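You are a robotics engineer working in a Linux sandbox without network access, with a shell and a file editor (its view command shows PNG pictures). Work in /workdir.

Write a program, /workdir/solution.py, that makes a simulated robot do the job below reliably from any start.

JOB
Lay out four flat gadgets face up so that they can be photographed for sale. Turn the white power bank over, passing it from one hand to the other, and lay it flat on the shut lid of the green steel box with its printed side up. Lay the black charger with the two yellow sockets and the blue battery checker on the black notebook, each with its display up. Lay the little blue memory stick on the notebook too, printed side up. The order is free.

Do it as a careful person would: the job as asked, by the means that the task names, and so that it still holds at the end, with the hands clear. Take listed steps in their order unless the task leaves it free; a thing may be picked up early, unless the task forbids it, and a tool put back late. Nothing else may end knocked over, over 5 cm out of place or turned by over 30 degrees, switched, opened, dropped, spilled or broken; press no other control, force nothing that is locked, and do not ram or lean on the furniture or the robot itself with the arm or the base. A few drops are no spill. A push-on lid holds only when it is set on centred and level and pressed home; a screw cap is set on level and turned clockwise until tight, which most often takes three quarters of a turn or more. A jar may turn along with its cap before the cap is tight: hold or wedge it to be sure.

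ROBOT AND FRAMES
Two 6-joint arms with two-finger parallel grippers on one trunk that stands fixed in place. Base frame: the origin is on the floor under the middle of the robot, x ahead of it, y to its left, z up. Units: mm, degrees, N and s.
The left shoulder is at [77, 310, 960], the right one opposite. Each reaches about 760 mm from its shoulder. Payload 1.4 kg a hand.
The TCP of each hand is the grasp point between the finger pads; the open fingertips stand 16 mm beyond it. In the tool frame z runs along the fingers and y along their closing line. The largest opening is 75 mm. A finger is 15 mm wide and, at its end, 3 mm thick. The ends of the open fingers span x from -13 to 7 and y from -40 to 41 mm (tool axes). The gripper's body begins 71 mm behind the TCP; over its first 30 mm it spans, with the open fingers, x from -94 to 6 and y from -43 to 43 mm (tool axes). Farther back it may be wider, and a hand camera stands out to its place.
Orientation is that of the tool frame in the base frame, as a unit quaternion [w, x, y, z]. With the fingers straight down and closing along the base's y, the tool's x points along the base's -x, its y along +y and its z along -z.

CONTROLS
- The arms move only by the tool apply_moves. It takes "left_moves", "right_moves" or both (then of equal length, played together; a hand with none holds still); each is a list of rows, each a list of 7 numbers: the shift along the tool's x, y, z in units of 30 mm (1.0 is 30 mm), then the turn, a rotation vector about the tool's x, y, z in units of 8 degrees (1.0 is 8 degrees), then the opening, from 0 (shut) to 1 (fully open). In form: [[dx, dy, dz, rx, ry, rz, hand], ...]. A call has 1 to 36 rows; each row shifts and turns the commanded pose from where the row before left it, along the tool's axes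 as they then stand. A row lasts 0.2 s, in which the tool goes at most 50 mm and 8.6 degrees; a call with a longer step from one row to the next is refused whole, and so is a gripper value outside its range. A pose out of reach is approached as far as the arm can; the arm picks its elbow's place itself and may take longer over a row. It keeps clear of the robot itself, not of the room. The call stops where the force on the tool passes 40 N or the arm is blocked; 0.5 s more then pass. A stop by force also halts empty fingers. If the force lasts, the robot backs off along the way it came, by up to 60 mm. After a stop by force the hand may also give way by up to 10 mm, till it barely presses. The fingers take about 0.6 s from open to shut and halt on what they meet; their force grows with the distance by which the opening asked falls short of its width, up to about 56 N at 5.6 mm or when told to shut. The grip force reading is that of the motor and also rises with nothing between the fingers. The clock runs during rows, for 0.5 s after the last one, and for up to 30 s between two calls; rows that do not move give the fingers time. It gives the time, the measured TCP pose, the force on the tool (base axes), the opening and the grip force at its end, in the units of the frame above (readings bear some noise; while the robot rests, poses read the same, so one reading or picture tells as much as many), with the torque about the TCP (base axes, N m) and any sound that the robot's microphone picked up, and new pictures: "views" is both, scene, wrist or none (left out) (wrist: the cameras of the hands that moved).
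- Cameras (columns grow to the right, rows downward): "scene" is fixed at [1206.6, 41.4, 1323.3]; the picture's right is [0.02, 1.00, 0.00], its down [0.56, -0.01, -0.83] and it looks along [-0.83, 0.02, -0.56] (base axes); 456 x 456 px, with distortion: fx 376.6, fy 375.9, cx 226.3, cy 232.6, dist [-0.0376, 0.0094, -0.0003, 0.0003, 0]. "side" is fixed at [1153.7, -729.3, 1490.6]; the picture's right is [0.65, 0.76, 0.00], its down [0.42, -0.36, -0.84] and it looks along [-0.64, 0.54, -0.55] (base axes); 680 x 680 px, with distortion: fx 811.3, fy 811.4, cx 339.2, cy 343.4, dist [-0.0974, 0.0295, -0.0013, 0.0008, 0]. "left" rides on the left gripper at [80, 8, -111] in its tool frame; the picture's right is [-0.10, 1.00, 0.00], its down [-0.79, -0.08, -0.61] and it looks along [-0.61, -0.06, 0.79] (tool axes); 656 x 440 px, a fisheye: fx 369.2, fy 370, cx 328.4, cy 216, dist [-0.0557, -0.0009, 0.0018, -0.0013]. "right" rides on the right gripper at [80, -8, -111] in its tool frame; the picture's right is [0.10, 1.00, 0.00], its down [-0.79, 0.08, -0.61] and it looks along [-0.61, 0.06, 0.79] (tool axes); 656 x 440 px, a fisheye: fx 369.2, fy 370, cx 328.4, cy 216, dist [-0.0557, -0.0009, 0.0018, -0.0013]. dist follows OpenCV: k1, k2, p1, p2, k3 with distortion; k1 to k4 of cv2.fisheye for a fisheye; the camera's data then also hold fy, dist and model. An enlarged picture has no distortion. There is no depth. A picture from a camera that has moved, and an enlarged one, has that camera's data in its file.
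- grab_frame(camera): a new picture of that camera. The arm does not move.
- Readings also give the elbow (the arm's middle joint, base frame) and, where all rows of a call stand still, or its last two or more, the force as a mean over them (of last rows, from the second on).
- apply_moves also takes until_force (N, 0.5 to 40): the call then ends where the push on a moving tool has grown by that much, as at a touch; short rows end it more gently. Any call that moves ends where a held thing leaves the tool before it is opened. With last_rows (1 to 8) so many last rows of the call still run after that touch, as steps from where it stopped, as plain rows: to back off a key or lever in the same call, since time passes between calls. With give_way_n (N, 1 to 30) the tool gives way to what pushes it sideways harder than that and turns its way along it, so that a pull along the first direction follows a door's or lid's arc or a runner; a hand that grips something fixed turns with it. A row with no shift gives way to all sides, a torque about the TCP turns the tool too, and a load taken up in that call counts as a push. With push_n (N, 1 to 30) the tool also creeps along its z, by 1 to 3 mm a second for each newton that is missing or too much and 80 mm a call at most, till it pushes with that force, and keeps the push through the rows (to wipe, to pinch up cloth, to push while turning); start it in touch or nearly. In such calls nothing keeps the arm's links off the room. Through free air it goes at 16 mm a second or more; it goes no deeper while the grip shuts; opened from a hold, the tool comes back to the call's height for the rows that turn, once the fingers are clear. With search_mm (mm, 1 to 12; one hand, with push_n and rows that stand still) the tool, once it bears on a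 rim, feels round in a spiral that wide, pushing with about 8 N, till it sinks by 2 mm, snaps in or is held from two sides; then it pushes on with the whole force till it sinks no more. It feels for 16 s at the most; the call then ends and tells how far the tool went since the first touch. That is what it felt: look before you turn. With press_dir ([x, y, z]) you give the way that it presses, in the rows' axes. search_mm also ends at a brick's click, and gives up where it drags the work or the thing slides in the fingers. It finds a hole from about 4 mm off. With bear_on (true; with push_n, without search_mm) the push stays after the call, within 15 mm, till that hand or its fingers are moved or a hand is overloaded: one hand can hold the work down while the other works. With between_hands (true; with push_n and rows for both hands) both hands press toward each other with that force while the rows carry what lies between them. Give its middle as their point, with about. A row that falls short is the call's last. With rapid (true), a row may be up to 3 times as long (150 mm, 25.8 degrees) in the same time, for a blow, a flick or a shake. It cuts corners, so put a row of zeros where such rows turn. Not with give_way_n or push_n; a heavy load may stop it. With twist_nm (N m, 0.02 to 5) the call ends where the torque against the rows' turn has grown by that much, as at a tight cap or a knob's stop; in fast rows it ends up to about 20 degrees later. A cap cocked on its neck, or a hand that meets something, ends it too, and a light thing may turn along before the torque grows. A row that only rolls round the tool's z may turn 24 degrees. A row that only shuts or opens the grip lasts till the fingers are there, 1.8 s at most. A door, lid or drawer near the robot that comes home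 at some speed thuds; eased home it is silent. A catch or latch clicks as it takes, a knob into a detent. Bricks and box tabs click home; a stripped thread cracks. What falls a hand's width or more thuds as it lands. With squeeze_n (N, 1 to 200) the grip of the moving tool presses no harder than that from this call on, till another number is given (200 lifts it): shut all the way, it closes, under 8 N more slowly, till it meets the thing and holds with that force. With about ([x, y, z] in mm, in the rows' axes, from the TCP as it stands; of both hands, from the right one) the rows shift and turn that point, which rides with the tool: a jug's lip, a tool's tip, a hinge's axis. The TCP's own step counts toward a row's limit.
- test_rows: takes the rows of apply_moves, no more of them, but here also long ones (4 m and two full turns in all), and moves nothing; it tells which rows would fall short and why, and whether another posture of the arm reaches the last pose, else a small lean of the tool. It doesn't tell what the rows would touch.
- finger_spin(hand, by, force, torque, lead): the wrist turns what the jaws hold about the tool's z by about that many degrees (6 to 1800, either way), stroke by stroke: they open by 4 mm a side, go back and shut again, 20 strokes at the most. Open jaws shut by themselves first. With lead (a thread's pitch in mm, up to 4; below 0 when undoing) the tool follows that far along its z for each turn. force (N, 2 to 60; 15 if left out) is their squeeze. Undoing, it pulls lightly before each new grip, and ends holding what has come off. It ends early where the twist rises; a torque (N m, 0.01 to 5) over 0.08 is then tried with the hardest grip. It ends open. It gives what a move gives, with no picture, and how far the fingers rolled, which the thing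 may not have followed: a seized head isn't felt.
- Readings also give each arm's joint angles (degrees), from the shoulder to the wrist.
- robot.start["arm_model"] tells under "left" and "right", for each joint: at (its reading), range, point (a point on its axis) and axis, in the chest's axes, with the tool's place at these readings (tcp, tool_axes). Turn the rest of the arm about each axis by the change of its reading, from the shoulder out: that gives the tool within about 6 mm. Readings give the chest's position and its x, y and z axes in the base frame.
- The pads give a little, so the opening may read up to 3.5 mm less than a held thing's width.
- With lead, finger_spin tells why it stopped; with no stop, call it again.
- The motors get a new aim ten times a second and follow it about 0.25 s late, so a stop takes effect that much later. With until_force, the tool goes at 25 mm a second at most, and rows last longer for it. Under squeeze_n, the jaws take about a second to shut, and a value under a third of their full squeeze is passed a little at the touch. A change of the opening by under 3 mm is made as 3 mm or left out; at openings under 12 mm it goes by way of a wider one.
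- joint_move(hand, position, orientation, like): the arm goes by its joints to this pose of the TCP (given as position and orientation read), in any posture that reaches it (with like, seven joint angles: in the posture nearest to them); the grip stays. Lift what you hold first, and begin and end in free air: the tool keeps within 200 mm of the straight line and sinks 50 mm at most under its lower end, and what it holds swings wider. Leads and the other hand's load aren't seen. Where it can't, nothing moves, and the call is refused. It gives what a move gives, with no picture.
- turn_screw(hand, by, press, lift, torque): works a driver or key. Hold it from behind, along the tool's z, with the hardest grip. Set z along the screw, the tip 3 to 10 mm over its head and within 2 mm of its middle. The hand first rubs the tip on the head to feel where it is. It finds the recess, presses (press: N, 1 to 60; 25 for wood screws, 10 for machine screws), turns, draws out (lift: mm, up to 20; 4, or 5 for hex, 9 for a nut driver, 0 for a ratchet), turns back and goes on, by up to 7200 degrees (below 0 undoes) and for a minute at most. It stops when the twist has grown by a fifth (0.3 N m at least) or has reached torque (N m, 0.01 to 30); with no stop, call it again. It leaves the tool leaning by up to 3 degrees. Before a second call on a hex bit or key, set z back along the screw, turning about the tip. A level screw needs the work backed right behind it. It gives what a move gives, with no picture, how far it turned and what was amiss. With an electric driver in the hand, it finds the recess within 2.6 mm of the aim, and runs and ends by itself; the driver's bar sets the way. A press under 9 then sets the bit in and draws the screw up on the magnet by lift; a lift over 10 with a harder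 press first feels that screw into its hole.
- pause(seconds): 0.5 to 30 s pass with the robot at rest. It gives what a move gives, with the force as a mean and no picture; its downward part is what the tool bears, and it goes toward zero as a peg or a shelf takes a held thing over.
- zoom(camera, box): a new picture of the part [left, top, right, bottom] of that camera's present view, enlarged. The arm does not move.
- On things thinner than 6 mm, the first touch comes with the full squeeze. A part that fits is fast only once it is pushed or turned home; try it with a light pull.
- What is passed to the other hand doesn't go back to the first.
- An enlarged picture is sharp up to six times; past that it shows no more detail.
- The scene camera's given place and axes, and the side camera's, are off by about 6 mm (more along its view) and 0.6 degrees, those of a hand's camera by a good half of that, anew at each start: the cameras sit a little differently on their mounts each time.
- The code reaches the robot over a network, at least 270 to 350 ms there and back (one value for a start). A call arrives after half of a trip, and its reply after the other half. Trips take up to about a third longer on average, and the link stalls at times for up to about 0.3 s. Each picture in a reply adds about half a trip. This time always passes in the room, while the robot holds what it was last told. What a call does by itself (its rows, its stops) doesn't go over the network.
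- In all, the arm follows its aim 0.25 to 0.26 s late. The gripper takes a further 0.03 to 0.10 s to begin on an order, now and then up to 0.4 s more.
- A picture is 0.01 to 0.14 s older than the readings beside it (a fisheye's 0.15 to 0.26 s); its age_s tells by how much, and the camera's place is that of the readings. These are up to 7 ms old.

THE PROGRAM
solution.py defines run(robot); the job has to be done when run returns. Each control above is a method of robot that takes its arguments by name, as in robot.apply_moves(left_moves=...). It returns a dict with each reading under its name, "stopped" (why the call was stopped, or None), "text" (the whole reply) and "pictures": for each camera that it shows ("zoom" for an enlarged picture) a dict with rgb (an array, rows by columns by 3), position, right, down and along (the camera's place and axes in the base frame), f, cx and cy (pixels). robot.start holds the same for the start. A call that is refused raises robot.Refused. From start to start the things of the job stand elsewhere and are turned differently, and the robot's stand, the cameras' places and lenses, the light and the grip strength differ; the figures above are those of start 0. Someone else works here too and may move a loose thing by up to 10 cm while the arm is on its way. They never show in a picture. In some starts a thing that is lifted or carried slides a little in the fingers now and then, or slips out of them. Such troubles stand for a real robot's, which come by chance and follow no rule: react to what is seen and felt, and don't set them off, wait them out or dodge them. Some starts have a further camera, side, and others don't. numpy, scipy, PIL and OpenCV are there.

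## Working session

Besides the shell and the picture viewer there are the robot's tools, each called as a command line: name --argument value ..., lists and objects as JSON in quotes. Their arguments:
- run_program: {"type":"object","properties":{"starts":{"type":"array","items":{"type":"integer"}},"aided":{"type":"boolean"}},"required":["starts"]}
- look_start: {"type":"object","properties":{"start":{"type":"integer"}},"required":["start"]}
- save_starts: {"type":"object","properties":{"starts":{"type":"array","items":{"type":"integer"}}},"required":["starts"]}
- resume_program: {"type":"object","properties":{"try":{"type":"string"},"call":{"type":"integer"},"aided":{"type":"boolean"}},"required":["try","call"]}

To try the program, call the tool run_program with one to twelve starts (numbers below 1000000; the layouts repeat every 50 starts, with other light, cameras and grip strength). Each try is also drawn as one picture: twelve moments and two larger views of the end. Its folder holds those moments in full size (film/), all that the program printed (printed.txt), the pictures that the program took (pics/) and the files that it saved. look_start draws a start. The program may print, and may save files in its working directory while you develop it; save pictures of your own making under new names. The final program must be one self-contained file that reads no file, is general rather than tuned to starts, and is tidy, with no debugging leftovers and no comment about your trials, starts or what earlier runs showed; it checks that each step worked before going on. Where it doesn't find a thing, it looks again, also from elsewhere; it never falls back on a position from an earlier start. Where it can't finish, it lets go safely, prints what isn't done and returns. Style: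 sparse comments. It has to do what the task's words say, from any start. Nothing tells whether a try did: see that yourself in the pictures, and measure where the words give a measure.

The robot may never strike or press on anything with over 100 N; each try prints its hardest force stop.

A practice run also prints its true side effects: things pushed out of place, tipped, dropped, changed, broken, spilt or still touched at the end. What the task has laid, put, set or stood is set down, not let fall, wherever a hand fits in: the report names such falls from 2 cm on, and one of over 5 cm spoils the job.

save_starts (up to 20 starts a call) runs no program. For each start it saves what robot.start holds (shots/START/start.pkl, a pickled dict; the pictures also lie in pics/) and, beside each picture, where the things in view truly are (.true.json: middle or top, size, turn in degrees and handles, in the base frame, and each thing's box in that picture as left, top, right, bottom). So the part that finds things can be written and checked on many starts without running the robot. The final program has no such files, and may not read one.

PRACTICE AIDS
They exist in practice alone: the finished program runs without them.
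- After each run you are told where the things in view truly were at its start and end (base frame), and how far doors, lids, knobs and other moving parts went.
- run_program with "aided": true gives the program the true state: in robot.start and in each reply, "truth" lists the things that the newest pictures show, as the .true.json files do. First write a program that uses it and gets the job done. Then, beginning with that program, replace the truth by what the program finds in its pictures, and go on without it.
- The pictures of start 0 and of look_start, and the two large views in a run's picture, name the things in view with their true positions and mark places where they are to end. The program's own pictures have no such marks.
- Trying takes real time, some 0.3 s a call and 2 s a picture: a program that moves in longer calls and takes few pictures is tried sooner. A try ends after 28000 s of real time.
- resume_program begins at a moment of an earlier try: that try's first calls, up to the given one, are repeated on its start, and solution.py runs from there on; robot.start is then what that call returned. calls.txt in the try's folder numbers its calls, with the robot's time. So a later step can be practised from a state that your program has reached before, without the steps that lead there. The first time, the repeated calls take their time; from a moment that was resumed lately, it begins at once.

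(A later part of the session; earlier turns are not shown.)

```bash
cd /workdir && cat src/d_world.py
```

```text
# ---------------------------------------------------------------- the room and plans in it

SHELF = [(np.eye(4), np.array([-20, -450, 798]), np.array([166, 450, 864])),
         (np.eye(4), np.array([-70, -75, 0]), np.array([75, 75, 800]))]
BOX_FITTINGS = [(np.array([-86, -94, 28]), np.array([-38, -70, 38])), (np.array([-13, -103, 0]), np.array([13, -55, 53]))]
FINGER_BALLS = np.array([[-4, 1.5, 14, 2], [5, 1.5, 13, 2], [4, 3, 0, 3], [-10, 3, 2, 3], [-22, 2, -2, 3],
                         [3, 5, -15, 5], [-30, 3, -15, 4], [-15, 6, -20, 7], [2, 7, -31, 7], [-42, 3, -31, 4],
                         [-20, 9, -40, 10], [2, 13, -52, 11], [-30, 14, -58, 13], [-62, 9, -58, 10], [-85, 5, -66, 8]])
BODY_BALLS = np.r_[grid((-83, -44, -5), (-32, 0, 32), (-84,), (13,)),
                   [[80, 0, -111, 28], [45, 0, -118, 16], [15, 0, -120, 16], [-44, 0, -125, 38], [-44, 0, -166, 48]]]
TILTS = (-20, -10, 0, 10, 20, 27, 34, 40, 45)
# For each thing: opening to come down with, height of the fingertips over its underside, offsets along it.
GRIPS = {CHARGER: (75, 7, (-33, -15, 0, 15, 33)), CHECKER: (66, 2.5, (-26, -13, 0, 13, 26)),
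         STICK: (34, 1, (-14, 0, 14)), BANK: (75, 1.5, (-21, 0, 21))}
RELAY_COST, NO_ROOM = 4.0, 100.0


def hand_balls(width):
    return np.concatenate([(FINGER_BALLS + [0, width / 2, 0, 0]) * [1, side, 1, 1] for side in (-1, 1)] + [BODY_BALLS])


def hand_hulls(tool, width):
    """Corner points of the gripper's body, and of each finger."""
    body = (BODY_BALLS[:, None, :3] + BODY_BALLS[:, 3:, None] * grid(*[(-0.8, 0.8)] * 3)).reshape(-1, 3)
    return [place(tool, points) for points in (body, *(finger_points(FINGER_HULL, width, side) for side in (-1, 1)))]


def body_balls(kind, T=np.eye(4)):
    low, high = bounds_of(kind)
    points = grid(np.linspace(low[0], high[0], 7), np.linspace(low[1], high[1], 4), (low[2],))
    return np.c_[place(T, points), np.zeros(len(points))]


def tip_drop(tilt):
    t = np.radians(tilt)
    return 16 * np.cos(t) + 5 * np.abs(np.sin(t))


def grasp_on(kind, along, tilt, azimuth=0):
    """The tool in a thing's axes: across its width, with the pads so far along it."""
    height, tips = kind.size[2], GRIPS[kind][1]
    ahead = along - 3 - np.sin(np.radians(tilt)) * (15 - (height - tips) / 2)
    return flat(0, 0, 0, azimuth) @ tool_frame(stack(ahead, 0, tips + tip_drop(tilt) - height / 2), 0, tilt)


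def grasps_of(kind):
    along, tilt, azimuth = grid(GRIPS[kind][2], TILTS, (0, 180)).T
    return grasp_on(kind, along, tilt, azimuth), (np.abs(tilt) / 32) ** 3 + (along / 22) ** 2


def release_width(kind):
    return min(75, np.ptp(bounds_of(kind), axis=0)[1] + 8)


def over(tool):
    """Where the hand's camera has a good view of what lies under the tool."""
    return shifted(tool, (38 + 50 * (1 + tool[..., 2, 2:3])) * UP - 22 * tool[..., :3, 2])


def shortfall(value, wanted, scale, least):
    """A cost that sets in below the wanted value and grows without bound toward the least."""
    left = np.clip((value - least) / (wanted - least), 1e-3, 1)
    return np.where(value < least, np.inf, (np.maximum(wanted - value, 0) / scale) ** 2 / np.sqrt(left))


def reach_cost(arm, tools):
    return shortfall(np.minimum(arm.room(tools), arm.room(shifted(tools, 30 * UP))), 9, 4.5, 1)


class World:
    """Where the things lie, and what else stands on the table."""

    def __init__(self):
        self.poses, self.clutter, self.edge = {}, [], WORK_LOW[0]
        self.shunned = []   # poses of a hand at which a step has failed

    def top_of(self, kind):
        return self.poses[kind][2, 3] + kind.size[2] / 2

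    def solids(self, skip=()):
        for kind, T in self.poses.items():
            if kind not in skip:
                yield (T, *bounds_of(kind))
                if kind is BOX:
                    yield from ((T, *fitting) for fitting in BOX_FITTINGS)

    def silhouettes(self, margin, skip=()):
        return [place(T, grid(*zip(low - margin, high + margin))) for T, low, high in self.solids(skip)]

    def inset(self, kind, T, support):
        """How far inside the support's edges a thing lies; below 0 it overhangs."""
        points = np.abs(corners_of(kind, inv(self.poses[support]) @ T)[..., :2])
        return (np.array(support.size[:2]) / 2 - points).min((-1, -2))

    def lies_on(self, kind, support, inset=0.0):
        if kind not in self.poses or support not in self.poses:
            return False
        T = self.poses[kind]
        return abs(T[2, 3] - kind.size[2] / 2 - self.top_of(support)) < 5 and self.inset(kind, T, support) >= inset

    def under(self, kind, T):
        """The notebook or the box, if a thing at T has its middle over it."""
        return [s for s in SUPPORTS if s in self.poses and kind not in SUPPORTS
                and np.all(np.abs((inv(self.poses[s]) @ T)[..., :2, 3]) < np.array(s.size[:2]) / 2)]

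    def map_clutter(self, view):
        """Whatever hides the mat and is no known thing may stand up to 45 mm high."""
        mat = view.tones["mat"] > 0.4
        rows = (mat * view.seen).sum(1) / (view.seen.sum(1) + 100)
        self.edge = view.low[0] + np.argmax(np.cumsum(0.5 * np.percentile(rows, 70) - rows)[:350]) + 4
        known, seen = view.shadow(self.silhouettes(7)), cv2.erode(view.seen, disc(16))
        X, Y = np.meshgrid(*(np.arange(a, b, 3.0) for a, b in zip(WORK_LOW, WORK_HIGH)), indexing="ij")
        pixels = view.pixels(stack(X, Y, TABLE))
        blocked = (X > self.edge + 8) & (sample(known, pixels) == 0) & (sample(seen, pixels) > 0.5)
        self.clutter = []
        for height in (2, 20, 42):
            blocked &= sample(mat.astype(np.uint8), view.pixels(stack(X, Y, TABLE + 0.9 * height))) == 0
            solid = cv2.morphologyEx(blocked.astype(np.uint8), cv2.MORPH_OPEN, disc(2))
            gaps = cv2.distanceTransform(1 - solid, cv2.DIST_L2, 5) - cv2.distanceTransform(solid, cv2.DIST_L2, 5)
            self.clutter.append((TABLE + height + 3, 500 - 3 * np.minimum(gaps, 100)))

    def clearances(self, frames, balls, skip=()):
        """Least gaps from balls that ride on the frames to known solids and to clutter."""
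        points, radii = place(frames, balls[:, :3]).astype(np.float32), balls[:, 3]
        known = np.where(radii > 12, points[..., 2] - TABLE, 500)
        for T, low, high in [*self.solids(skip), *SHELF]:
            beyond = np.abs((points - T[:3, 3]) @ T[:3, :3] - (low + high) / 2) - (high - low) / 2
            known = np.minimum(known, np.linalg.norm(np.maximum(beyond, 0), axis=-1) + np.minimum(beyond.max(-1), 0))
        loose = np.full(known.shape, 500.0)
        for top, nearness in self.clutter:
            aside, above = 500 - sample(nearness, ((points[..., :2] - WORK_LOW) / 3)[..., ::-1]), points[..., 2] - top
            loose = np.minimum(loose, np.hypot(np.maximum(aside, 0), np.maximum(above, 0))
                               + np.minimum(np.maximum(aside, above), 0))
        return (known - radii).min(-1), (loose - radii).min(-1)

    def crowding(self, frames, balls, skip=()):
        known, loose = self.clearances(frames, balls, skip)
        return shortfall(known, 12, 5.5, 1.5) + shortfall(loose, 8, 8, -14)

    def shun_cost(self, tools):
        return sum(4 * np.exp(-(distance(tools, T) / 30) ** 2 - ((tools - T)[..., :3, :3] ** 2).sum((-1, -2)) / 0.15)
                   for T in self.shunned)

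    def visit_cost(self, arm, tools, width, skip):
        """Cost of bringing the open hand down to each of the poses."""
        cost = reach_cost(arm, tools) + np.where(arm.room(over(tools)) < 0, np.inf, 0) + self.shun_cost(tools)
        good = np.isfinite(cost)
        if good.any():
            balls = hand_balls(width)
            cost[good] += np.maximum(self.crowding(tools[good], balls, skip), self.crowding(over(tools[good]), balls, skip))
        return cost

    def pick_cost(self, arm, kind, T, grasps, ignore=()):
        return self.visit_cost(arm, T @ grasps, GRIPS[kind][0], (kind, *self.under(kind, T), *ignore))

    def spot_cost(self, kind, poses):
        """Cost of a thing lying at each of the poses on the table."""
        inside = corners_of(kind, poses)[..., 0].min(-1) - self.edge
        balls = body_balls(kind) + [0, 0, 1, 0]
        known, loose = self.clearances(poses, balls, (kind,))
        return shortfall(inside, 15, 10, 0) + shortfall(np.minimum(known, loose), 22, 10, 9)


@dataclass
class Carry:
    cost: float
    kind: Kind
    arm: "Arm"
    grasp: np.ndarray
    target: np.ndarray
    support: Kind = None


def slots_of(world, kind):
    """Poses square to the notebook, in its axes, and the cost of their nearness to its edges."""
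    x, y, yaw = grid(spread(96, 6), spread(66, 6), (0, 90, 180, 270)).T
    local = flat(x, y, (NOTEBOOK.size[2] + kind.size[2]) / 2, yaw)
    cost = shortfall(world.inset(kind, world.poses[NOTEBOOK] @ local, NOTEBOOK), 17, 8, -1)
    return local[np.isfinite(cost)], cost[np.isfinite(cost)]


def spacing_cost(earlier, first, later, second):
    """Cost of each pair of slots, by the room that the later thing and the fingers beside it are left."""
    a, b = corners_of(earlier, first)[:, None, :, :2], corners_of(later, second)[None, :, :, :2]
    gaps = np.maximum(a.min(2) - b.max(2), b.min(2) - a.max(2))
    sideways = np.abs(second[:, :2, 1]) > 0.5
    finger = 10 + (earlier.size[2] - GRIPS[later][1]) / 4.5
    return shortfall((gaps - np.where(sideways, finger, 7)).max(-1), 10, 7, -5).astype(np.float32)


def plan_gadget(world, arms, remaining):
    """The next carry toward the best layout of the remaining gadgets, or None."""
    notebook, options = world.poses[NOTEBOOK], {}
    laid = [k for k in GADGETS if k in world.poses and k not in remaining]
    for kind in remaining:
        slots, cost = slots_of(world, kind)
        for other in laid:
            cost = cost + spacing_cost(other, (inv(notebook) @ world.poses[other])[None], kind, slots)[0]
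        slots, cost = slots[np.isfinite(cost)], cost[np.isfinite(cost)]
        if len(slots) == 0:
            continue
        grasps, own = grasps_of(kind)
        placing = np.array([reach_cost(arm, (notebook @ slots)[:, None] @ grasps) + own + cost[:, None] for arm in arms])
        hoped = np.array([world.pick_cost(arm, kind, world.poses[kind], grasps, remaining) for arm in arms])
        total = (placing + np.minimum(hoped, RELAY_COST + 1)[:, None]).min((0, 2))
        keep = np.argsort(total)[:600]
        options[kind] = slots[keep], placing[:, keep], total[keep].astype(np.float32)
    plans = []
    for kind, (slots, placing, _) in options.items():
        others = sorted((k for k in options if k is not kind), key=lambda k: k.size[2])
        after = [options[k][2] + spacing_cost(kind, slots, k, options[k][0]) for k in others]
        if len(others) == 2:
            pairs = spacing_cost(others[0], options[others[0]][0], others[1], options[others[1]][0])
            rest = np.array([(pairs[np.isfinite(a)] + b + a[np.isfinite(a), None]).min(initial=NO_ROOM) for a, b in zip(*after)])
        else:
            rest = after[0].min(1, initial=NO_ROOM) if others else np.zeros(len(slots))
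        plans += carries_to(world, arms, kind, notebook @ slots, placing + rest[:, None])
    return min(plans, key=lambda plan: plan.cost, default=None)


def carries_to(world, arms, kind, targets, placing):
    """Carries to targets on the notebook, straight or by way of the table; placing is by arm, target and grasp."""
    grasps, _ = grasps_of(kind)
    picking = np.array([world.pick_cost(arm, kind, world.poses[kind], grasps) for arm in arms])
    plans, skip = [], (kind, NOTEBOOK)
    for straight in (True, False):
        total = placing + (picking[:, None] if straight else RELAY_COST)
        order = np.argsort(total, axis=None)[:600]
        hands, slots, grips = np.unravel_index(order, total.shape)
        tools, gaps = targets[slots] @ grasps[grips], world.clearances(targets[slots], body_balls(kind), skip)[0]
        cost = total.ravel()[order] + shortfall(gaps, 4, 4, 1) + world.shun_cost(tools) \
            + world.crowding(tools, hand_balls(release_width(kind)), skip)
        i = cost.argmin()
        if np.isfinite(cost[i]) and not (plans and plans[0].cost < cost[i] + 0.5):
            plan = Carry(cost[i], kind, arms[hands[i]], grasps[grips[i]], targets[slots[i]], NOTEBOOK)
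            plans.append(plan if straight else plan_relay(world, arms, plan, picking))
    return [plan for plan in plans if plan]


def free_spots(world, arm, kind, grasp, *near):
    """The best spots on the table for a thing that the arm holds or is to take by the grasp, and their costs."""
    x, y, azimuth = grid(np.arange(270, 560, 15), np.arange(-420, 160, 15), spread(80, 20)).T
    spots = flat(x, y, TABLE + kind.size[2] / 2, azimuth - yaw_of(grasp) + 180)
    spots = spots[np.isfinite(reach_cost(arm, spots @ grasp))]
    cost = world.spot_cost(kind, spots) + sum(distance(spots, T) for T in near) / 400
    spots, cost = spots[np.isfinite(cost)], cost[np.isfinite(cost)]
    cost += 2 * world.visit_cost(arm, spots @ grasp, GRIPS[kind][0], (kind,))
    keep = np.argsort(cost)[:min(60, np.isfinite(cost).sum())]
    return spots[keep], cost[keep]


def plan_relay(world, arms, final, picking):
    """A carry to a free spot on the table from where the final carry can start."""
    kind = final.kind
    if not np.isfinite(picking).any():
        return None
    spots, cost = free_spots(world, final.arm, kind, final.grasp, world.poses[kind], final.target)
    grasps, own = grasps_of(kind)
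    total = np.array([world.visit_cost(arm, spots[:, None] @ grasps, GRIPS[kind][0], (kind,)) + own + pick + cost[:, None]
                      for arm, pick in zip(arms, picking)])
    if not np.isfinite(total).any():
        return None
    hand, spot, grip = np.unravel_index(total.argmin(), total.shape)
    return Carry(final.cost + total.min(), kind, arms[hand], grasps[grip], spots[spot])


def plan_slide(world, arms, kind, pick_cost):
    """Arm, pose of two fingertips on a thing's top, and the shift to where pick_cost is low; or None."""
    T, balls = world.poses[kind], body_balls(kind) + [0, 0, 1, 0]
    shifts = grid(spread(150, 10), spread(150, 10), (0,))
    shifts = shifts[np.linalg.norm(shifts, axis=1) > 15]
    cost = world.spot_cost(kind, shifted(T, shifts)) + np.linalg.norm(shifts, axis=1) / 50
    shifts, cost = shifts[np.isfinite(cost)], cost[np.isfinite(cost)]
    if len(shifts) == 0:
        return None
    parts = np.linspace(0, 1, 9)[:, None, None]
    gaps = np.minimum(*world.clearances(shifted(T, parts * shifts), balls, (kind,)))
    cost += pick_cost(shifted(T, shifts)) + shortfall((gaps[1:] - np.minimum(gaps[0], 8) + 1).min(0), 2, 2, -3)
    keep = np.argsort(cost)[:12]
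    azimuth, tilt = grid(spread(105, 15), (-10, 0, 10, 20, 27, 34, 40)).T
    ahead = 15 * np.sin(np.radians(tilt))[:, None] * about(2, azimuth)[:, :, 0]
    presses = tool_frame(T[:3, 3] - ahead + UP * (kind.size[2] / 2 + tip_drop(tilt))[:, None], azimuth, tilt)
    tools = shifted(presses, parts[::4, ..., None] * shifts[keep, None])
    total = np.array([world.visit_cost(arm, tools, press_width(kind), (kind,)).max(0) for arm in arms])
    total += cost[keep, None] + (np.abs(tilt) / 32) ** 3
    if not np.isfinite(total).any():
        return None
    hand, shift, press = np.unravel_index(total.argmin(), total.shape)
    return arms[hand], presses[press], shifts[keep[shift]]


def press_width(kind):
    return 0.5 * kind.size[1]


TURNED = frame(about(0, 180))


def plan_pass(world, kind, giver, giving, taker, taking):
    """Pose of a thing, low over the table, where both hands can hold it: on edge between them, or level under them."""
    lie = about(0, -90) if giving[2, 2] > 0 else about(2, 90)
    x, y, z, yaw, pitch, roll = grid(np.arange(320, 521, 40), np.arange(-140, 61, 40), np.arange(770, 1001, 20),
                                     spread(15, 15), spread(30, 15), spread(10, 10)).T
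    poses = frame(about(2, yaw) @ about(1, pitch) @ about(0, roll) @ lie, stack(x, y, z))
    cost = (z - TABLE) / 40 + np.abs(x - world.edge - 110) / 60 + (yaw / 30) ** 2 + (pitch / 30) ** 2 + (roll / 20) ** 2
    for (arm, grasp), back in itertools.product(((giver, giving), (taker, taking)), (0, 80)):
        cost += shortfall(arm.room(poses @ grasp @ frame(p=-back * UP)), 14, 5, 4)
    keep = np.argsort(cost)[:1500]
    poses, cost = poses[keep], cost[keep]
    cost += shortfall(np.minimum(*world.clearances(poses, body_balls(kind), (kind,))), 35, 10, 15)
    for grasp, back in itertools.product((giving, taking), (0, 80)):
        tools = poses @ grasp @ frame(p=-back * UP)
        cost += shortfall(np.minimum(*world.clearances(tools, hand_balls(75), (kind,))), 35, 10, 15)
    return poses[cost.argmin()] if np.isfinite(cost.min()) else None


def plan_look(world, arms, spot):
    """An arm, and a pose from which its camera has a spot on the table in view."""
    back, tilt = grid((50, 100, 150, 200), (-15, 0, 15, 30)).T
    options = []
    for arm in arms:
        azimuth = np.degrees(np.arctan2(*(spot - arm_root(arm.hand)[:2])[::-1]))
        tools = tool_frame(np.r_[spot, TABLE + 150] - back[:, None] * about(2, azimuth)[:, 0], azimuth, tilt)
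        cost = reach_cost(arm, tools) + world.crowding(tools, hand_balls(75)) + ((back - 50 - 3 * tilt) / 50) ** 2
        cost += back / 100 + np.linalg.norm(spot - arm_root(arm.hand)[:2]) / 500
        options.append((cost.min(), arm, tools[cost.argmin()]))
    cost, arm, tool = min(options, key=lambda option: option[0])
    return (arm, tool) if np.isfinite(cost) else None
```

```bash
cd /workdir && cat src/e_arm.py; cat dev/z_log.py; cat dev/mk.sh dev/lg.sh dev/pics.py dev/lib.py dev/ed.py
```

```text
# ---------------------------------------------------------------- arms

FRICTION = np.array([0.18, 0.15, 0.08, 0.23, 0.29, 0.24])   # degrees, with the arm drawn in
FRICTION_GROWTH = 1.25                                      # degrees more for each metre of lever
FLEX = np.array([0, 2.0, 0, 3.5, 0, 0])                     # unread degrees for each metre of lever
STIFFNESS = np.array([1.4, 1.4, 1.4, 0.2, 0.22, 0.22])      # N m a degree
# An arm's errors: of its six joints, of the tool's turn, and of its place among the things.
ERROR_MEAN = np.r_[0, -0.95, 0.5, -0.95, np.zeros(8)]
ERROR_SPREAD = np.array([1, 0.4, 0.4, 2.2, 1.8, 1.8, 0.5, 0.6, 0.5, 12, 8, 1.5])
OPEN = 75.0
SAG = 10.0   # degrees by which a load may have tipped in the fingers


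class Setback(Exception):
    """A step that didn't work; the job looks again and goes on from what it sees."""


@dataclass
class Load:
    kind: Kind
    grasp: np.ndarray   # the tool in the thing's axes


class Link:
    """The robot, with its latest readings."""

    def __init__(self, robot):
        self.robot, self.reply = robot, robot.start

    def play(self, **moves):
        try:
            self.reply = self.robot.apply_moves(**moves)
        except self.robot.Refused as refusal:
            return str(refusal)
        return self.reply["stopped"]

    def grab(self, camera):
        return self.robot.grab_frame(camera=camera)["pictures"][camera]

    def zoom(self, boxes):
        return stitch([self.robot.zoom(camera="scene", box=box)["pictures"]["zoom"] for box in boxes])


class Arm:
    """Moves a hand to true poses: it learns the joints' errors from its camera and allows for friction and sag."""

    def __init__(self, link, hand):
        self.link, self.hand = link, hand
        self.command, self.grip = read_pose(link.reply, hand), 1.0
        self.drag, self.bias = np.zeros(6), np.zeros(6)
        self.errors, self.spread, self.looks = ERROR_MEAN, np.diag(ERROR_SPREAD), []
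        self.anchor, self.residue = np.eye(4), np.zeros(6)
        self.shots, self.mount = [], camera_mount(hand)
        self.load, self.weight = None, 0.0
        self.rest = tool_frame([225, 300 * SIDE[hand], 975], 0, 8)

    @property
    def width(self):
        return self.link.reply[self.hand + "_grip_width"]

    @property
    def joints(self):
        return joints_of(self.hand, read_pose(self.link.reply, self.hand))

    @property
    def pose(self):
        return self.true_pose(self.joints)

    def modelled(self, q, errors):
        joints, tool, offset = np.split(errors, [6, 9], -1)
        return shifted(tool_of(self.hand, q + joints + FLEX * levers(q)) @ frame(turn(tool)), offset)

    def modelled_joints(self, T):
        joints, tool, offset = np.split(self.errors, [6, 9])
        q = joints_of(self.hand, shifted(T, -offset) @ frame(turn(-tool))) - joints
        return q - FLEX * levers(q)

    def doubt(self, q):
        """How far the tool may be shifted and turned from where the model has it."""
        return np.linalg.norm(twist(self.modelled(q, self.errors), self.modelled(q, self.errors + self.spread)), axis=0)

    def room(self, T):
        return joint_room(self.modelled_joints(T))

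    def local(self, T):
        """What the last look added to the model, fading with the distance from it."""
        return self.residue * np.exp(-(distance(T, self.anchor) / 120) ** 2)[..., None]

    def true_pose(self, q):
        T = self.modelled(q, self.errors)
        return twisted(T, self.local(T))

    def joints_for(self, T):
        return self.modelled_joints(twisted(T, -self.local(T)))

    def learn(self, q, tool, registered):
        """Takes in a seen pose of the tool; its x and y count only where a known thing gave them."""
        self.looks.append((q, tool, np.array([registered / 1.5] * 2 + [1] + [5] * 3)))
        joints, tools, weights = map(np.array, zip(*self.looks))

        def misfit(errors):
            seen = twist(self.modelled(joints, errors), tools) * weights
            return np.r_[seen.ravel(), (errors - ERROR_MEAN) / ERROR_SPREAD]

        fit = least_squares(misfit, self.errors, loss="soft_l1", f_scale=2, max_nfev=20)
        self.errors, self.spread = fit.x, np.linalg.cholesky(np.linalg.inv(fit.jac.T @ fit.jac)).T
        self.anchor = self.modelled(q, self.errors)
        self.residue = twist(self.anchor, tool) * (weights[-1] > 0)

    def snapshot(self):
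        """A picture with the hand masked out, the joints that it was taken at, and its camera's likely pose."""
        picture = self.link.grab(self.hand)
        if self.load is None and self.width > OPEN - 2 and len(self.shots) < 5:
            self.shots.append((picture, self.width))
            mount, self.mount = self.mount, fit_mount(self.hand, self.shots)
            self.looks = [(q, tool @ mount @ inv(self.mount), weights) for q, tool, weights in self.looks]
        q = joints_of(self.hand, camera_of(picture) @ inv(camera_mount(self.hand)))
        held = self.load and corners_of(self.load.kind, inv(self.load.grasp), 3)
        return mask_hand(picture, self.mount, self.width, held), q, self.true_pose(q) @ self.mount

    def look(self):
        """A picture, its joints, its camera's pose, and whether the mat gave that pose its turn and height."""
        picture, q, camera = self.snapshot()
        level = level_camera(picture, camera)
        if level is None or np.any(np.abs(twist(camera, level)) > 3 * self.doubt(q) + [1, 1, 5, 1, 1, 1]):
            return picture, q, camera, False
        return picture, q, level, True

    def calibrate(self):
        picture, q, camera, levelled = self.look()
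        if levelled:
            self.learn(q, camera @ inv(self.mount), False)
        return picture, camera

    def aim_for(self, q):
        """The joints' aims that bring them to q, against their friction and the weight of the load."""
        aim = q + self.drag * (FRICTION + FRICTION_GROWTH * np.abs(levers(q)))
        if self.weight:
            heights = (tool_of(self.hand, q + np.eye(7, 6)) @ inv(self.load.grasp))[:, 2, 3]
            aim += self.weight * np.degrees(heights[:6] - heights[6]) / 1000 / STIFFNESS
        return aim

    def send(self, rows):
        for i in range(0, len(rows), 36):
            stopped = self.link.play(**{self.hand + "_moves": rows[i:i + 36]})
            if stopped:
                self.command, self.bias = read_pose(self.link.reply, self.hand), np.zeros(6)
                raise Setback(f"the {self.hand} arm was stopped: {stopped}")

    def follow(self, path, speed):
        """Plays a densely sampled path of poses, easing in and out, at up to speed mm a row."""
        steps = np.linalg.norm(twist(path[:-1], path[1:]).reshape(-1, 2, 3), axis=2)
        length = np.r_[0, np.cumsum((steps / [speed, min(6.5, speed / 3)]).max(1) + 1e-6)]
        pace = np.minimum(1, np.arange(1, np.ceil(length[-1]) + 3) / 3)
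        marks = np.r_[0, np.cumsum(np.minimum(pace, pace[::-1]))]
        q = stack(*(np.interp(marks / marks[-1] * length[-1], length, joint) for joint in self.joints_for(path).T))
        aims, offset = [], joints_of(self.hand, self.command) - self.aim_for(q[0])
        for before, now, share in zip(q, q[1:], np.linspace(1, 0, len(q))[1:]):
            self.drag = np.clip(self.drag + (now - before) / 0.15, -1, 1)
            aims.append(self.aim_for(now) + share * offset)
        poses = np.concatenate([self.command[None], tool_of(self.hand, np.array(aims))])
        self.command = poses[-1]
        self.send(rows_between(poses, self.grip))

    def line(self, T, speed=12, start=None):
        start = self.pose if start is None else twisted(start, self.bias)
        self.follow(between(start, twisted(T, self.bias), np.linspace(0, 1, 12)), speed)

    def error(self, T):
        """What is missing to T, in its axes."""
        return (twist(self.pose, T).reshape(2, 3) @ T[:3, :3]).ravel()

    def trim(self, T, tolerance, tries=4):
        """Small steps until the tool is at T, or something holds it up."""
        limit = np.array([4, 4, 4, 1, 1, 1])
        for _ in range(tries):
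            if np.all(np.abs(self.error(T)) < tolerance):
                break
            missing = twist(self.pose, T)
            self.bias = np.clip(self.bias + np.clip(0.6 * missing, -limit, limit), -3 * limit, 3 * limit)
            self.line(T)
            if self.load and self.pose[2, 3] - T[2, 3] > max(7, -missing[2] - 2):
                break

    def go(self, T, tolerance, speed=12, tries=4):
        self.line(T, speed)
        self.trim(T, tolerance, tries)

    def set_width(self, width):
        self.grip = float(np.clip(width / OPEN, 0, 1))
        self.send([[0, 0, 0, 0, 0, 0, self.grip]] * 3)

    def take(self, kind, grasp):
        self.load, self.weight = Load(kind, grasp), kind.weight

    def release(self, width):
        self.load, self.weight = None, 0.0
        self.set_width(width)

    def holds(self, kind):
        return kind.size[1] - 5 < self.width < np.ptp(bounds_of(kind), axis=0)[1] + 3.5

    def check_load(self):
        if not self.holds(self.load.kind):
            raise Setback(f"the {self.load.kind.name} slipped out")

    def watch_load(self, picture):
        """Corrects the grasp from a picture of the load; gives how far that has slid."""
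        load, old = self.load, self.load.grasp
        load.grasp = fit_grasp(mask_hand(picture, self.mount, self.width), self.mount, load.kind, old)
        return distance(old, load.grasp)

    def raised(self, T, height):
        """T lifted toward a height, as far as the arm reaches."""
        poses = shifted(T, np.linspace(0, max(0, height - T[2, 3]), 20)[:, None] * UP)
        room = self.room(poses)
        return poses[np.cumprod(room >= min(1, room[0])).sum() - 1]

    def travel(self, world, T, width=None):
        """Goes to T over whatever lies between, no higher than needed."""
        balls, skip = hand_balls(OPEN), ()
        if self.load:
            sagging = [body_balls(self.load.kind, about_tool @ inv(self.load.grasp))
                       for about_tool in frame(about(1, np.array([-SAG, SAG])))]
            balls, skip = np.concatenate([balls, *sagging]), (self.load.kind,)
        start, s, best = self.pose, np.linspace(0, 1, 30)[:, None], None
        for height, straight in itertools.product(np.arange(740, 1041, 12), (True, False)):
            a, b = self.raised(start, height), self.raised(T, height)
            across = self.true_pose(self.joints_for(a) * (1 - s) + self.joints_for(b) * s)
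            if straight:
                across[:, :3, 3] = a[:3, 3] * (1 - s) + b[:3, 3] * s
            path = np.concatenate([between(start, a, s[::6, 0]), across, between(b, T, s[::6, 0]), T[None]])
            q = self.joints_for(path)
            room = joint_room(q)
            if room.min() < min(1, room[0], room[-1]) - 1 or np.abs(np.diff(q, axis=0)).max() > 25:
                continue
            gaps = np.minimum(*world.clearances(across, balls, skip))
            spare = (gaps - np.minimum(18, np.minimum(gaps[0] + 150 * s[:, 0], gaps[-1] + 150 * s[::-1, 0]))).min()
            spare = min(spare, gaps.min() - 8)
            if best is None or spare > best[0] + 1:
                best = spare, path
            if spare > -0.5:
                break
        if best is None or best[0] < -12:
            raise Setback(f"the {self.hand} hand has no clear way")
        self.bias, self.grip = np.zeros(6), self.grip if width is None else width / OPEN
        self.follow(best[1], 22 if self.load else 36)

    def descend(self, T, up=UP):
        """Lowers the open hand to T; tells whether it got there."""
        self.line(T, 5)
        short = twist(T, self.pose)[:3] @ up
        if short > 1.2:
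            self.line(shifted(T, -min(short, 6) * up), 4, T)
        return twist(T, self.pose)[:3] @ up < 4

    def touch_down(self, T, lag):
        """Lowers the tool to T and on until it is held up by so many millimetres; gives the aim that it is left at."""
        aim, start, self.weight = shifted(T, -lag * UP), None, 0.0
        for _ in range(9):
            self.line(aim, 4, start)
            held = self.pose[2, 3] - aim[2, 3]
            if 0.7 * lag < held < lag + 7:
                return aim
            start, aim = aim, shifted(aim, (held - lag if held > lag else -np.clip(lag - held, 3, 8)) * UP)
        raise Setback("nothing was felt under the hand")


# ======== DEV LOGGING (not part of the final file)
import time as _time, traceback as _tb, pickle as _pk
np.set_printoptions(precision=1, suppress=True, linewidth=200)
_LOG = open("log.txt", "w"); _DEPTH = [0]; _STATE = {"n": 0, "t": 0}
def _fmt(a):
    if isinstance(a, Kind): return a.name
    if isinstance(a, Arm): return a.hand
    if isinstance(a, Carry): return f"Carry({a.kind.name},{a.arm.hand},cost {a.cost:.1f},to {_fmt(a.target)},grasp {_fmt(a.grasp)},{_fmt(a.support)})"
    if isinstance(a, np.ndarray) and a.shape == (4, 4):
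        if a[2, 2] < -0.5 and abs(a[2,1])<0.3:
            return f"<{a[0,3]:.1f} {a[1,3]:.1f} {a[2,3]:.1f} az{np.degrees(np.arctan2(-a[0,1],a[1,1])):.1f} t{np.degrees(np.arcsin(a[2,0])):.1f} r{np.degrees(np.arcsin(a[2,1])):.1f}>"
        if a[2, 2] > 0.999: return f"[{a[0,3]:.1f} {a[1,3]:.1f} {a[2,3]:.1f} y{yaw_of(a):.1f}]"
        return f"({a[:3,3]} {turn_vector(a[:3,:3])})"
    if isinstance(a, np.ndarray): return str(a) if a.size < 14 else f"arr{a.shape}"
    if isinstance(a, (float, np.floating)): return f"{a:.2f}"
    if isinstance(a, (tuple, list)): return "(" + ", ".join(_fmt(x) for x in a[:6]) + ")"
    if isinstance(a, (int, str, bool, type(None), np.bool_)): return str(a)
    return "."
def _log(*a):
    _LOG.write(f"{_STATE['n']:4d} {_STATE['t']:6.1f} " + "  " * _DEPTH[0] + " ".join(x if isinstance(x, str) else _fmt(x) for x in a) + "\n"); _LOG.flush()
def _wrap(owner, name, after=None, enter=True):
    get = (lambda: owner[name]) if isinstance(owner, dict) else (lambda: getattr(owner, name))
    try: f = get()
    except (KeyError, AttributeError): return
    def g(*a, **k):
        args = ", ".join(s for s in map(_fmt, a) if s != ".")
        if enter: _log(f"{name}({args})")
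        _DEPTH[0] += 1
        try: r = f(*a, **k)
        except Exception as e:
            _log(f"!! {name}: {type(e).__name__} {e}"); raise
        finally: _DEPTH[0] -= 1
        extra = after(r, *a) if after else None
        if not enter: _log(f"{name}({args}) -> {_fmt(r)} {extra or ''}")
        elif r is not None or extra: _log(f"  <- {_fmt(r)} {extra or ''}")
        return r
    if isinstance(owner, dict): owner[name] = g
    else: setattr(owner, name, g)
class _Robot:
    def __init__(s, r): s.r, s.start, s.Refused = r, r.start, r.Refused
    def __getattr__(s, name):
        def call(**k):
            out = getattr(s.r, name)(**k); _STATE["n"] += 1; _STATE["t"] = out.get("time", _STATE["t"])
            if out.get("truth"): _STATE["truth"] = out["truth"]
            if out.get("stopped"): _log("STOPPED", str(out["stopped"]))
            if out.get("sound"): _log("SOUND", str(out["sound"]))
            return out
        return call
def _arm(r, s, *a): return f"at {_fmt(s.pose)} w{s.width:.1f} F{np.array(s.link.reply[s.hand+'_force'])}"
def _world(r, s, *a):
    return " ".join(f"{k.name.split()[-1]}{_fmt(T)}" for k, T in s.world.poses.items()) + f" edge {s.world.edge}"
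for _n in "park approach pick lay slide pass_over gadget_step bank_step recover follow_support register set_aside search".split(): _wrap(Job, _n)
_wrap(Job, "survey", _world); _wrap(Job, "run", None, False)
_wrap(Job, "sight", lambda r, s, arm, kind, *a: f"{_fmt(s.world.poses[kind])} hand {_fmt(arm.pose)} res {arm.residue}")
for _n in "line set_width".split(): _wrap(Arm, _n, _arm, False)
_wrap(Arm, "descend", _arm); _wrap(Arm, "travel", _arm); _wrap(Arm, "touch_down", _arm); _wrap(Arm, "trim", lambda r, s, T, *a: f"{s.error(T)}", False)
_look = Arm.look
def _l(s):
    r = _look(s); _log("look", s, "NO LEVEL" if not r[3] else f"dlevel {twist(s.true_pose(r[1]) @ s.mount, r[2])[2:]}")
    if r[3]: _LOOKS.append(dict(n=_STATE["n"], hand=s.hand, q=r[1], camera=r[2], load=s.load and (s.load.kind.name, s.load.grasp), drag=s.drag.copy()))
    return r
_LOOKS, _HELD, _ARMS, _LOADS = [], [], {}, []
_snapshot = Arm.snapshot
def _sn(s):
    r = _snapshot(s); _STATE["shot"] = r; _ARMS[s.hand] = s; return r
Arm.snapshot = _sn
_held = Job.sight_held
def _h(s, arm, kind, T, doubt):
    r = _held(s, arm, kind, T, doubt); _log("held", twist(np.eye(4), inv(T) @ r[0]), r[1])
    _HELD.append(dict(picture=_STATE["shot"][0], camera=_STATE["shot"][2], T=T, doubt=doubt, out=r[0])); return r
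Job.sight_held = _h
_ps = print_strength
def print_strength(v, k, T):
    r = _ps(v, k, T); _log("print", k, f"{r:.3f}"); return r
Arm.look = _l
for _n in "plan_gadget plan_slide plan_pass".split(): _wrap(globals(), _n, None, False)
_settle = settle
def settle(*a):
    r = _settle(*a)
    if _tb.extract_stack(limit=2)[0].name != "candidates" and (_tb.extract_stack(limit=2)[0].name != "confirm" or r[1] < 0.8): _log("settle", a[2], a[3], "->", r)
    return r
_snap = snap
def snap(*a):
    r = _snap(*a)
    return r
_REC = []
_send = Arm.send
def _s(s, rows):
    _send(s, rows)
    st = [f.name for f in _tb.extract_stack() if f.name not in ("g", "_s", "<module>")]
    _REC.append(dict(n=_STATE["n"], hand=s.hand, cmd=joints_of(s.hand, s.command), q=s.joints, drag=s.drag.copy(), load=s.load and (s.load.kind.name, s.load.grasp), weight=s.weight, w=s.width, stack=st[-6:], rows=len(rows)))
Arm.send = _s
_run = run
def run(robot):
    t = _time.process_time()
    try: _run(_Robot(robot))
    except Exception:
        _log(_tb.format_exc()); print(_tb.format_exc()[-600:])
    _pk.dump(_REC, open("rec.pkl", "wb")); _pk.dump(_HELD, open("held.pkl", "wb"))
    _pk.dump(dict(looks=_LOOKS, arms={h: (a.mount, a.errors, a.looks) for h, a in _ARMS.items()}), open("looks.pkl", "wb"))
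    _log(f"cpu {_time.process_time() - t:.0f}")
    print(f"calls {_STATE['n']} t {_STATE['t']:.0f}")
_wl = Arm.watch_load
def _w(s, p):
    old = s.load.grasp; r = _wl(s, p)
    if r: _log("SLID", s.load.kind, twist(np.eye(4), inv(s.load.grasp) @ old))
    return r
Arm.watch_load = _w
#!/bin/bash
cd /workdir; cat src/[a-f]_*.py > solution.py; [ "$1" = final ] || cat dev/z_log.py >> solution.py
python3 -c "import ast;ast.parse(open('solution.py').read())" && python3 -m pyflakes solution.py 2>/dev/null; wc -l solution.py
#!/bin/bash
# brief log
grep -vE "line\(|trim\(|park\(|<- None at|travel\(|look .*dlevel|approach\(|let_go|touch_down|descend|  <- |sight\(|survey\(|carry\(|pick\(|sight_load\(|set_width|sight_held|print |_step\(" /workdir/runs/$1/log.txt | grep -vE "!! (approach|pick|carry|gadget_step|bank_step|lay|slide)" | sed -E 's/^ *([0-9]+) +[0-9.]+ +/\1 /' | cut -c1-${2:-170}
from h5 import *
ims=[]
for a in sys.argv[1:]:
    r,n=a.split(':'); run=glob.glob('/workdir/runs/'+r.replace('/','_start'))[0]; p=load(picindex(run)[int(n)])
    im=cv2.resize(p['rgb'],(492,330),interpolation=cv2.INTER_AREA); cv2.putText(im,a,(2,320),0,0.5,(255,255,0),1); ims.append(im)
save('near',sheet(ims,3))
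import glob,json,pickle,time,sys,os
src=''.join(open(f).read() for f in sorted(glob.glob('/workdir/src/[a-y]_*.py')))
open('/tmp/sol.py','w').write(src); sys.path.insert(0,'/tmp')
from sol import *
import sol
from geo import truth,start,load,save
np.set_printoptions(precision=2,suppress=True,linewidth=220)
SS=[0,3,5,10,11,12,13,15,17,20,26,27]
NAMES={CHARGER:'black dual charger',CHECKER:'blue battery checker',STICK:'usb stick',BANK:'power bank',NOTEBOOK:'notebook',BOX:'green steel battery box'}
def truepose(th,k):
    t=th[NAMES[k]]; return flat(*t['centre'],t['yaw']+(90 if k in(BANK,NOTEBOOK) else 0))@frame(p={STICK:(-6,0,0),NOTEBOOK:(0,-3.5,0),BOX:(0,7,0)}.get(k,(0,0,0)))
def survey(s):
    f=f'/tmp/sv{s}.pkl'
    if not os.path.exists(f):
        t=[load(f[:-4]) for f in sorted(glob.glob(f'/workdir/runs/005_start{s}/pics/*_zoom.png'))]; p=stitch(t); pickle.dump((p,level_camera(p,camera_of(t[0]))),open(f,'wb'))
    return pickle.load(open(f,'rb'))
def draw(im,view,k,T,col=(255,0,0)):
    rim,_=outline(k,T,view.eye,4)
    for u in view.pixels(rim): cv2.circle(im,(int(round(u[0])),int(round(u[1]))),0,col,-1)
    u=view.pixels(place(T,np.array([[0,0,k.size[2]/2],[k.size[0]/2,0,k.size[2]/2]]))).round().astype(int); cv2.line(im,tuple(u[0].tolist()),tuple(u[1].tolist()),col,1)
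def g3(a): return np.repeat((np.clip(a,0,1)*255).astype(np.uint8)[...,None],3,2)
def regsurvey(s):
    p,cam=survey(s); v=View(p,cam,WORK_LOW-[60,0],WORK_HIGH,1); G=truepose(truth(s),BANK); T=max(candidates(v,v.seen,BANK),key=lambda c:c[1])[0]
    cam=shifted(cam,np.r_[(G-T)[:2,3],0]); return p,cam
def sheet(ims,n):
    ims=ims+[ims[0]*0]*(-len(ims)%n); return np.vstack([np.hstack(ims[i:i+n]) for i in range(0,len(ims),n)])
def sub(p,a,b,n=1):
    p='/workdir/src/'+p; s=open(p).read(); assert s.count(a)>=1,(p,a); assert n==0 or s.count(a)==n,(p,a,s.count(a)); open(p,'w').write(s.replace(a,b))
def cut(p,a,b,new):
    p='/workdir/src/'+p; s=open(p).read(); i=s.index(a); j=s.index(b,i); open(p,'w').write(s[:i]+new+s[j:])
```

```bash
cd /workdir && ls runs | tail -8; dev/lg.sh runs/017_start156 170 | head -90
```

```text
016_start152
016_start154
016_start157
017_start152
017_start153
017_start155
017_start156
017_start159grep: /workdir/runs/runs/017_start156/log.txt: No such file or directory
```

```bash
cd /workdir && grep -nE "print |settle|survey|<- None.*stick" runs/017_start156/log.txt | cut -c1-230 | head -80; sed -n 1,40p dev/h5.py
```

```text
1:   0    0.0   survey()
9:   9    4.7       settle checker [343.1 -88.5 729.0 y19.6] -> ([350.0 -82.4 729.0 y19.2], 0.98)
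10:   9    4.7       settle charger [364.2 -248.4 736.5 y-58.6] -> ([372.4 -243.1 736.5 y-58.2], 0.48)
13:  10    4.7       settle checker [343.1 -88.5 729.0 y19.6] -> ([340.5 -87.1 729.0 y19.6], 0.70)
14:  10    4.7       settle charger [364.2 -248.4 736.5 y-58.6] -> ([362.9 -246.3 736.5 y-58.0], 1.08)
25:  16   26.4     print power bank 0.053
26:  17   26.4     print memory stick 0.136
27:  17   26.4     <- None box[415.6 242.1 756.5 y-0.5] notebook[578.8 -89.9 726.5 y83.1] bank[427.3 85.7 728.0 y177.3] checker[343.1 -88.5 729.0 y19.6] charger[364.2 -248.4 736.5 y-58.6] stick[468.0 -399.9 724.5 y-24.4] edge 270.
36:  19   32.0           settle charger [364.2 -248.4 736.5 y-58.6] -> ([363.8 -248.1 736.5 y-58.0], 1.05)
42:  21   35.0           settle charger [364.2 -248.4 736.5 y-58.0] -> ([364.3 -249.0 736.5 y-58.0], 1.01)
55:  28   47.4         settle notebook [578.8 -89.9 726.5 y83.1] -> ([578.4 -90.3 726.5 y83.0], 0.82)
65:  32   56.6   survey()
69:  39   60.4     settle memory stick [468.0 -399.9 724.5 y-24.4] -> ([470.4 -397.8 724.5 y-23.7], 0.44)
72:  40   60.4       settle memory stick [473.1 -387.5 724.5 y161.0] -> ([468.6 -384.8 724.5 y-18.2], 0.50)
73:  40   60.4       settle checker [343.1 -88.5 729.0 y19.6] -> ([343.1 -88.5 729.0 y19.6], 0.92)
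74:  40   60.4       settle charger [578.9 -43.3 749.5 y-6.9] -> ([555.3 -34.0 749.5 y-3.5], 0.14)
75:  41   60.4     print power bank 0.052
76:  42   60.4     print memory stick -0.090
77:  42   60.4     <- None box[415.8 244.2 756.5 y0.1] notebook[578.9 -89.9 726.5 y-97.1] bank[427.3 85.7 728.0 y177.3] checker[343.1 -88.5 729.0 y19.6] charger[578.9 -43.3 749.5 y-6.9] stick[473.1 -387.5 724.5 y161.0] edge 270.0
86:  44   69.3           settle checker [343.1 -88.5 729.0 y19.6] -> ([342.9 -89.4 729.0 y19.2], 1.10)
92:  46   72.0           settle checker [343.1 -88.5 729.0 y19.2] -> ([343.3 -88.2 729.0 y19.6], 1.12)
105:  53   84.9         settle notebook [578.9 -89.9 726.5 y-97.1] -> ([578.8 -90.5 726.5 y-96.9], 0.88)
115:  57   94.4   survey()
119:  64   98.8     settle memory stick [473.1 -387.5 724.5 y161.0] -> ([473.3 -387.4 724.5 y163.2], 0.56)
122:  65   98.8       settle memory stick [473.2 -387.6 724.5 y160.7] -> ([473.2 -381.6 724.5 y-30.2], 0.30)
123:  65   98.8       settle checker [583.0 -140.1 742.0 y-97.5] -> ([582.2 -140.0 742.0 y-96.5], 0.67)
124:  65   98.8       settle charger [579.2 -43.4 749.5 y-6.9] -> ([541.6 -41.8 749.5 y-9.3], 0.15)
125:  66   98.8     print power bank 0.056
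126:  67   98.8     print memory stick -0.091
127:  67   98.8     <- None box[415.8 244.2 756.5 y0.1] notebook[578.9 -90.0 726.5 y83.0] bank[427.3 85.7 728.0 y177.3] checker[583.0 -140.1 742.0 y-97.5] charger[579.2 -43.4 749.5 y-6.9] stick[473.2 -387.6 724.5 y160.7] edge 270.
136:  69  107.4           settle memory stick [473.2 -387.6 724.5 y160.7] -> ([469.1 -399.8 724.5 y-23.9], 0.95)
142:  71  110.4           settle memory stick [468.6 -400.5 724.5 y156.1] -> ([468.5 -400.8 724.5 y-24.1], 1.00)
155:  78  121.2         settle notebook [578.9 -90.0 726.5 y83.0] -> ([578.7 -90.3 726.5 y-97.1], 0.89)
165:  82  130.6   survey()
169:  89  134.9     settle memory stick [524.0 -143.7 737.5 y83.0] -> ([523.6 -144.1 737.5 y-96.4], 0.69)
170:  90  134.9     print power bank 0.059
171:  91  134.9     print memory stick 0.152
172:  91  134.9     <- None box[415.9 244.3 756.5 y0.2] notebook[578.9 -90.0 726.5 y-97.1] bank[427.3 85.7 728.0 y177.3] checker[583.0 -140.1 742.0 y-97.5] charger[579.2 -43.4 749.5 y-6.9] stick[523.6 -144.0 737.5 y-96.3] edge 270
181:  93  142.9           settle memory stick [523.6 -144.0 737.5 y-96.3] -> ([525.0 -144.5 737.5 y-96.5], 0.93)
187:  95  145.6           settle memory stick [523.6 -144.0 737.5 y-96.5] -> ([523.7 -144.2 737.5 y-97.8], 0.90)
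200: 102  159.3         settle notebook [578.9 -90.0 726.5 y-97.1] -> ([578.7 -90.3 726.5 y82.9], 0.87)
211: 107  170.2   survey()
215: 114  174.3     settle memory stick [523.9 -143.6 737.5 y82.9] -> ([525.1 -141.0 737.5 y84.5], 0.63)
216: 115  174.3     print power bank 0.054
217: 116  174.3     print memory stick 0.150
218: 116  174.3     <- None box[415.8 244.2 756.5 y0.1] notebook[578.9 -90.0 726.5 y-97.0] bank[427.3 85.7 728.0 y177.3] checker[583.0 -139.8 742.0 y-97.5] charger[579.2 -43.4 749.5 y-6.9] stick[525.1 -141.0 737.5 y84.4] edge 270.
227: 118  182.6           settle memory stick [525.1 -141.0 737.5 y84.4] -> ([525.8 -143.8 737.5 y82.5], 0.98)
233: 120  185.3           settle memory stick [525.1 -141.0 737.5 y82.5] -> ([525.5 -143.1 737.5 y82.8], 0.94)
247: 128  195.2         settle notebook [578.9 -90.0 726.5 y-97.0] -> ([578.7 -90.3 726.5 y82.9], 0.88)
258: 133  205.8   survey()
262: 140  209.6     settle memory stick [523.9 -143.7 737.5 y83.0] -> ([522.0 -143.4 737.5 y84.0], 0.61)
263: 141  209.6     print power bank 0.057
264: 142  209.6     print memory stick 0.156
265: 142  209.6     <- None box[415.9 244.2 756.5 y0.2] notebook[578.8 -90.0 726.5 y82.9] bank[427.3 85.7 728.0 y177.3] checker[583.0 -140.1 742.0 y-97.5] charger[578.9 -43.6 749.5 y-6.9] stick[522.0 -143.4 737.5 y84.1] edge 270.0
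274: 144  218.1           settle memory stick [522.0 -143.4 737.5 y84.1] -> ([520.3 -143.7 737.5 y84.2], 0.94)
280: 146  220.8           settle memory stick [522.0 -143.4 737.5 y84.2] -> ([526.7 -131.0 737.5 y-97.2], 0.41)
286: 148  222.9           settle memory stick [522.0 -143.4 737.5 y82.8] -> ([523.5 -130.7 737.5 y-97.3], 0.43)
301: 154  236.7   survey()
303: 160  236.7     settle memory stick [522.0 -143.4 737.5 y82.7] -> ([513.1 -132.7 737.5 y74.5], 0.04)
311: 164  246.7     print power bank 0.056
312: 165  246.7     print memory stick 0.157
313: 165  246.7     <- None box[415.9 244.3 756.5 y0.2] notebook[582.2 -89.3 726.5 y84.2] bank[427.3 85.7 728.0 y177.3] checker[586.3 -139.5 742.0 y-96.5] charger[581.5 -42.6 749.5 y-5.9] stick[528.0 -101.2 737.5 y47.9] edge 270.0
322: 167  251.3           settle memory stick [528.0 -101.2 737.5 y47.9] -> ([528.6 -100.4 737.5 y47.5], 0.96)
328: 169  254.0           settle memory stick [528.0 -101.2 737.5 y47.5] -> ([528.3 -100.4 737.5 y47.0], 0.95)
341: 176  263.6         settle notebook [582.2 -89.3 726.5 y84.2] -> ([582.1 -89.6 726.5 y84.1], 0.87)
351: 180  273.1   survey()
355: 187  277.1     settle memory stick [530.3 -126.2 737.5 y84.2] -> ([529.9 -123.1 737.5 y86.4], 0.69)
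356: 188  277.1     print power bank 0.059
357: 189  277.1     print memory stick 0.166
358: 189  277.1     <- None box[415.8 244.2 756.5 y0.1] notebook[583.4 -89.4 726.5 y84.5] bank[427.3 85.7 728.0 y177.3] checker[587.6 -139.4 742.0 y-96.5] charger[582.2 -43.0 749.5 y-5.5] stick[529.9 -123.1 737.5 y86.4] edge 270.0
367: 191  285.3           settle memory stick [529.9 -123.1 737.5 y86.4] -> ([530.4 -124.6 737.5 y86.2], 0.99)
373: 193  288.1           settle memory stick [529.9 -123.1 737.5 y86.2] -> ([530.2 -122.9 737.5 y84.0], 0.92)
379: 195  290.1           settle memory stick [529.9 -123.1 737.5 y84.0] -> ([530.1 -123.6 737.5 y83.7], 0.87)
392: 202  298.6         settle notebook [583.4 -89.4 726.5 y84.5] -> ([583.4 -89.7 726.5 y84.5], 0.86)
402: 206  307.8   survey()
406: 213  311.8     settle memory stick [531.6 -126.6 737.5 y84.5] -> ([531.1 -125.7 737.5 y84.3], 0.68)
407: 214  311.8     print power bank 0.053
408: 215  311.8     print memory stick 0.156
409: 215  311.8     <- None box[415.8 244.2 756.5 y0.1] notebook[583.4 -89.4 726.5 y84.5] bank[427.3 85.7 728.0 y177.3] checker[587.6 -139.4 742.0 y-96.5] charger[582.2 -43.0 749.5 y-5.5] stick[531.1 -125.7 737.5 y84.3] edge 270.0
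418: 217  319.9           settle memory stick [531.1 -125.7 737.5 y84.3] -> ([531.7 -127.2 737.5 y84.5], 0.98)
from lib import *
import re
def picindex(run):
    pics=[f for f in sorted(glob.glob(run+'/pics/*.png'),key=lambda f:int(f.split('/')[-1].split('_')[0])) if not f.split('/')[-1].startswith('000_')]
    ns=[int(l.split()[0]) for l in open(run+'/calls.txt') if 'grab_frame' in l or 'zoom' in l]
    return dict(zip(ns,[f[:-4] for f in pics]))
def carries(pat):
    for run in sorted(glob.glob('/workdir/runs/'+pat)):
        d=pickle.load(open(run+'/looks.pkl','rb')); idx=picindex(run)
        for L in d['looks']:
            if L['load']:
                k=[k for k in KINDS if k.name==L['load'][0]][0]; mount=d['arms'][L['hand']][0]
                yield dict(name=run.split('start')[-1]+':%d'%L['n'],kind=k,grasp=L['load'][1],mount=mount,camera=L['camera'],pic=load(idx[L['n']]),hand=L['hand'])
def box(im,c,G,col):
    k=c['kind']; h=np.array(k.size)/2; C=grid(*zip(-h,h)); segs=[(a,b) for a in C for b in C if np.count_nonzero(a-b)==1 and (a[2]>0 and b[2]>0)]
    for x0,x1,y0,y1 in k.marks[:1]:
        r=np.array([[x0,y0,h[2]],[x1,y0,h[2]],[x1,y1,h[2]],[x0,y1,h[2]],[x0,y0,h[2]]]); segs+=list(zip(r,r[1:]))
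    for a,b in segs:
        uv,_=project(c['pic'],place(inv(c['mount'])@inv(G),a+(b-a)*np.linspace(0,1,12)[:,None])); cv2.polylines(im,[uv.astype(np.int32)],False,col,1)
if __name__=='__main__':
    ims=[]
    for c in carries(sys.argv[1]):
        im=c['pic']['rgb'].copy(); box(im,c,c['grasp'],(255,0,0)); im=cv2.resize(im[:300,150:510],None,fx=0.55,fy=0.55,interpolation=cv2.INTER_AREA); cv2.putText(im,c['name'],(2,160),0,0.45,(255,255,0),1); ims.append(im)
    print(len(ims)); save('h5',sheet(ims,8))
```

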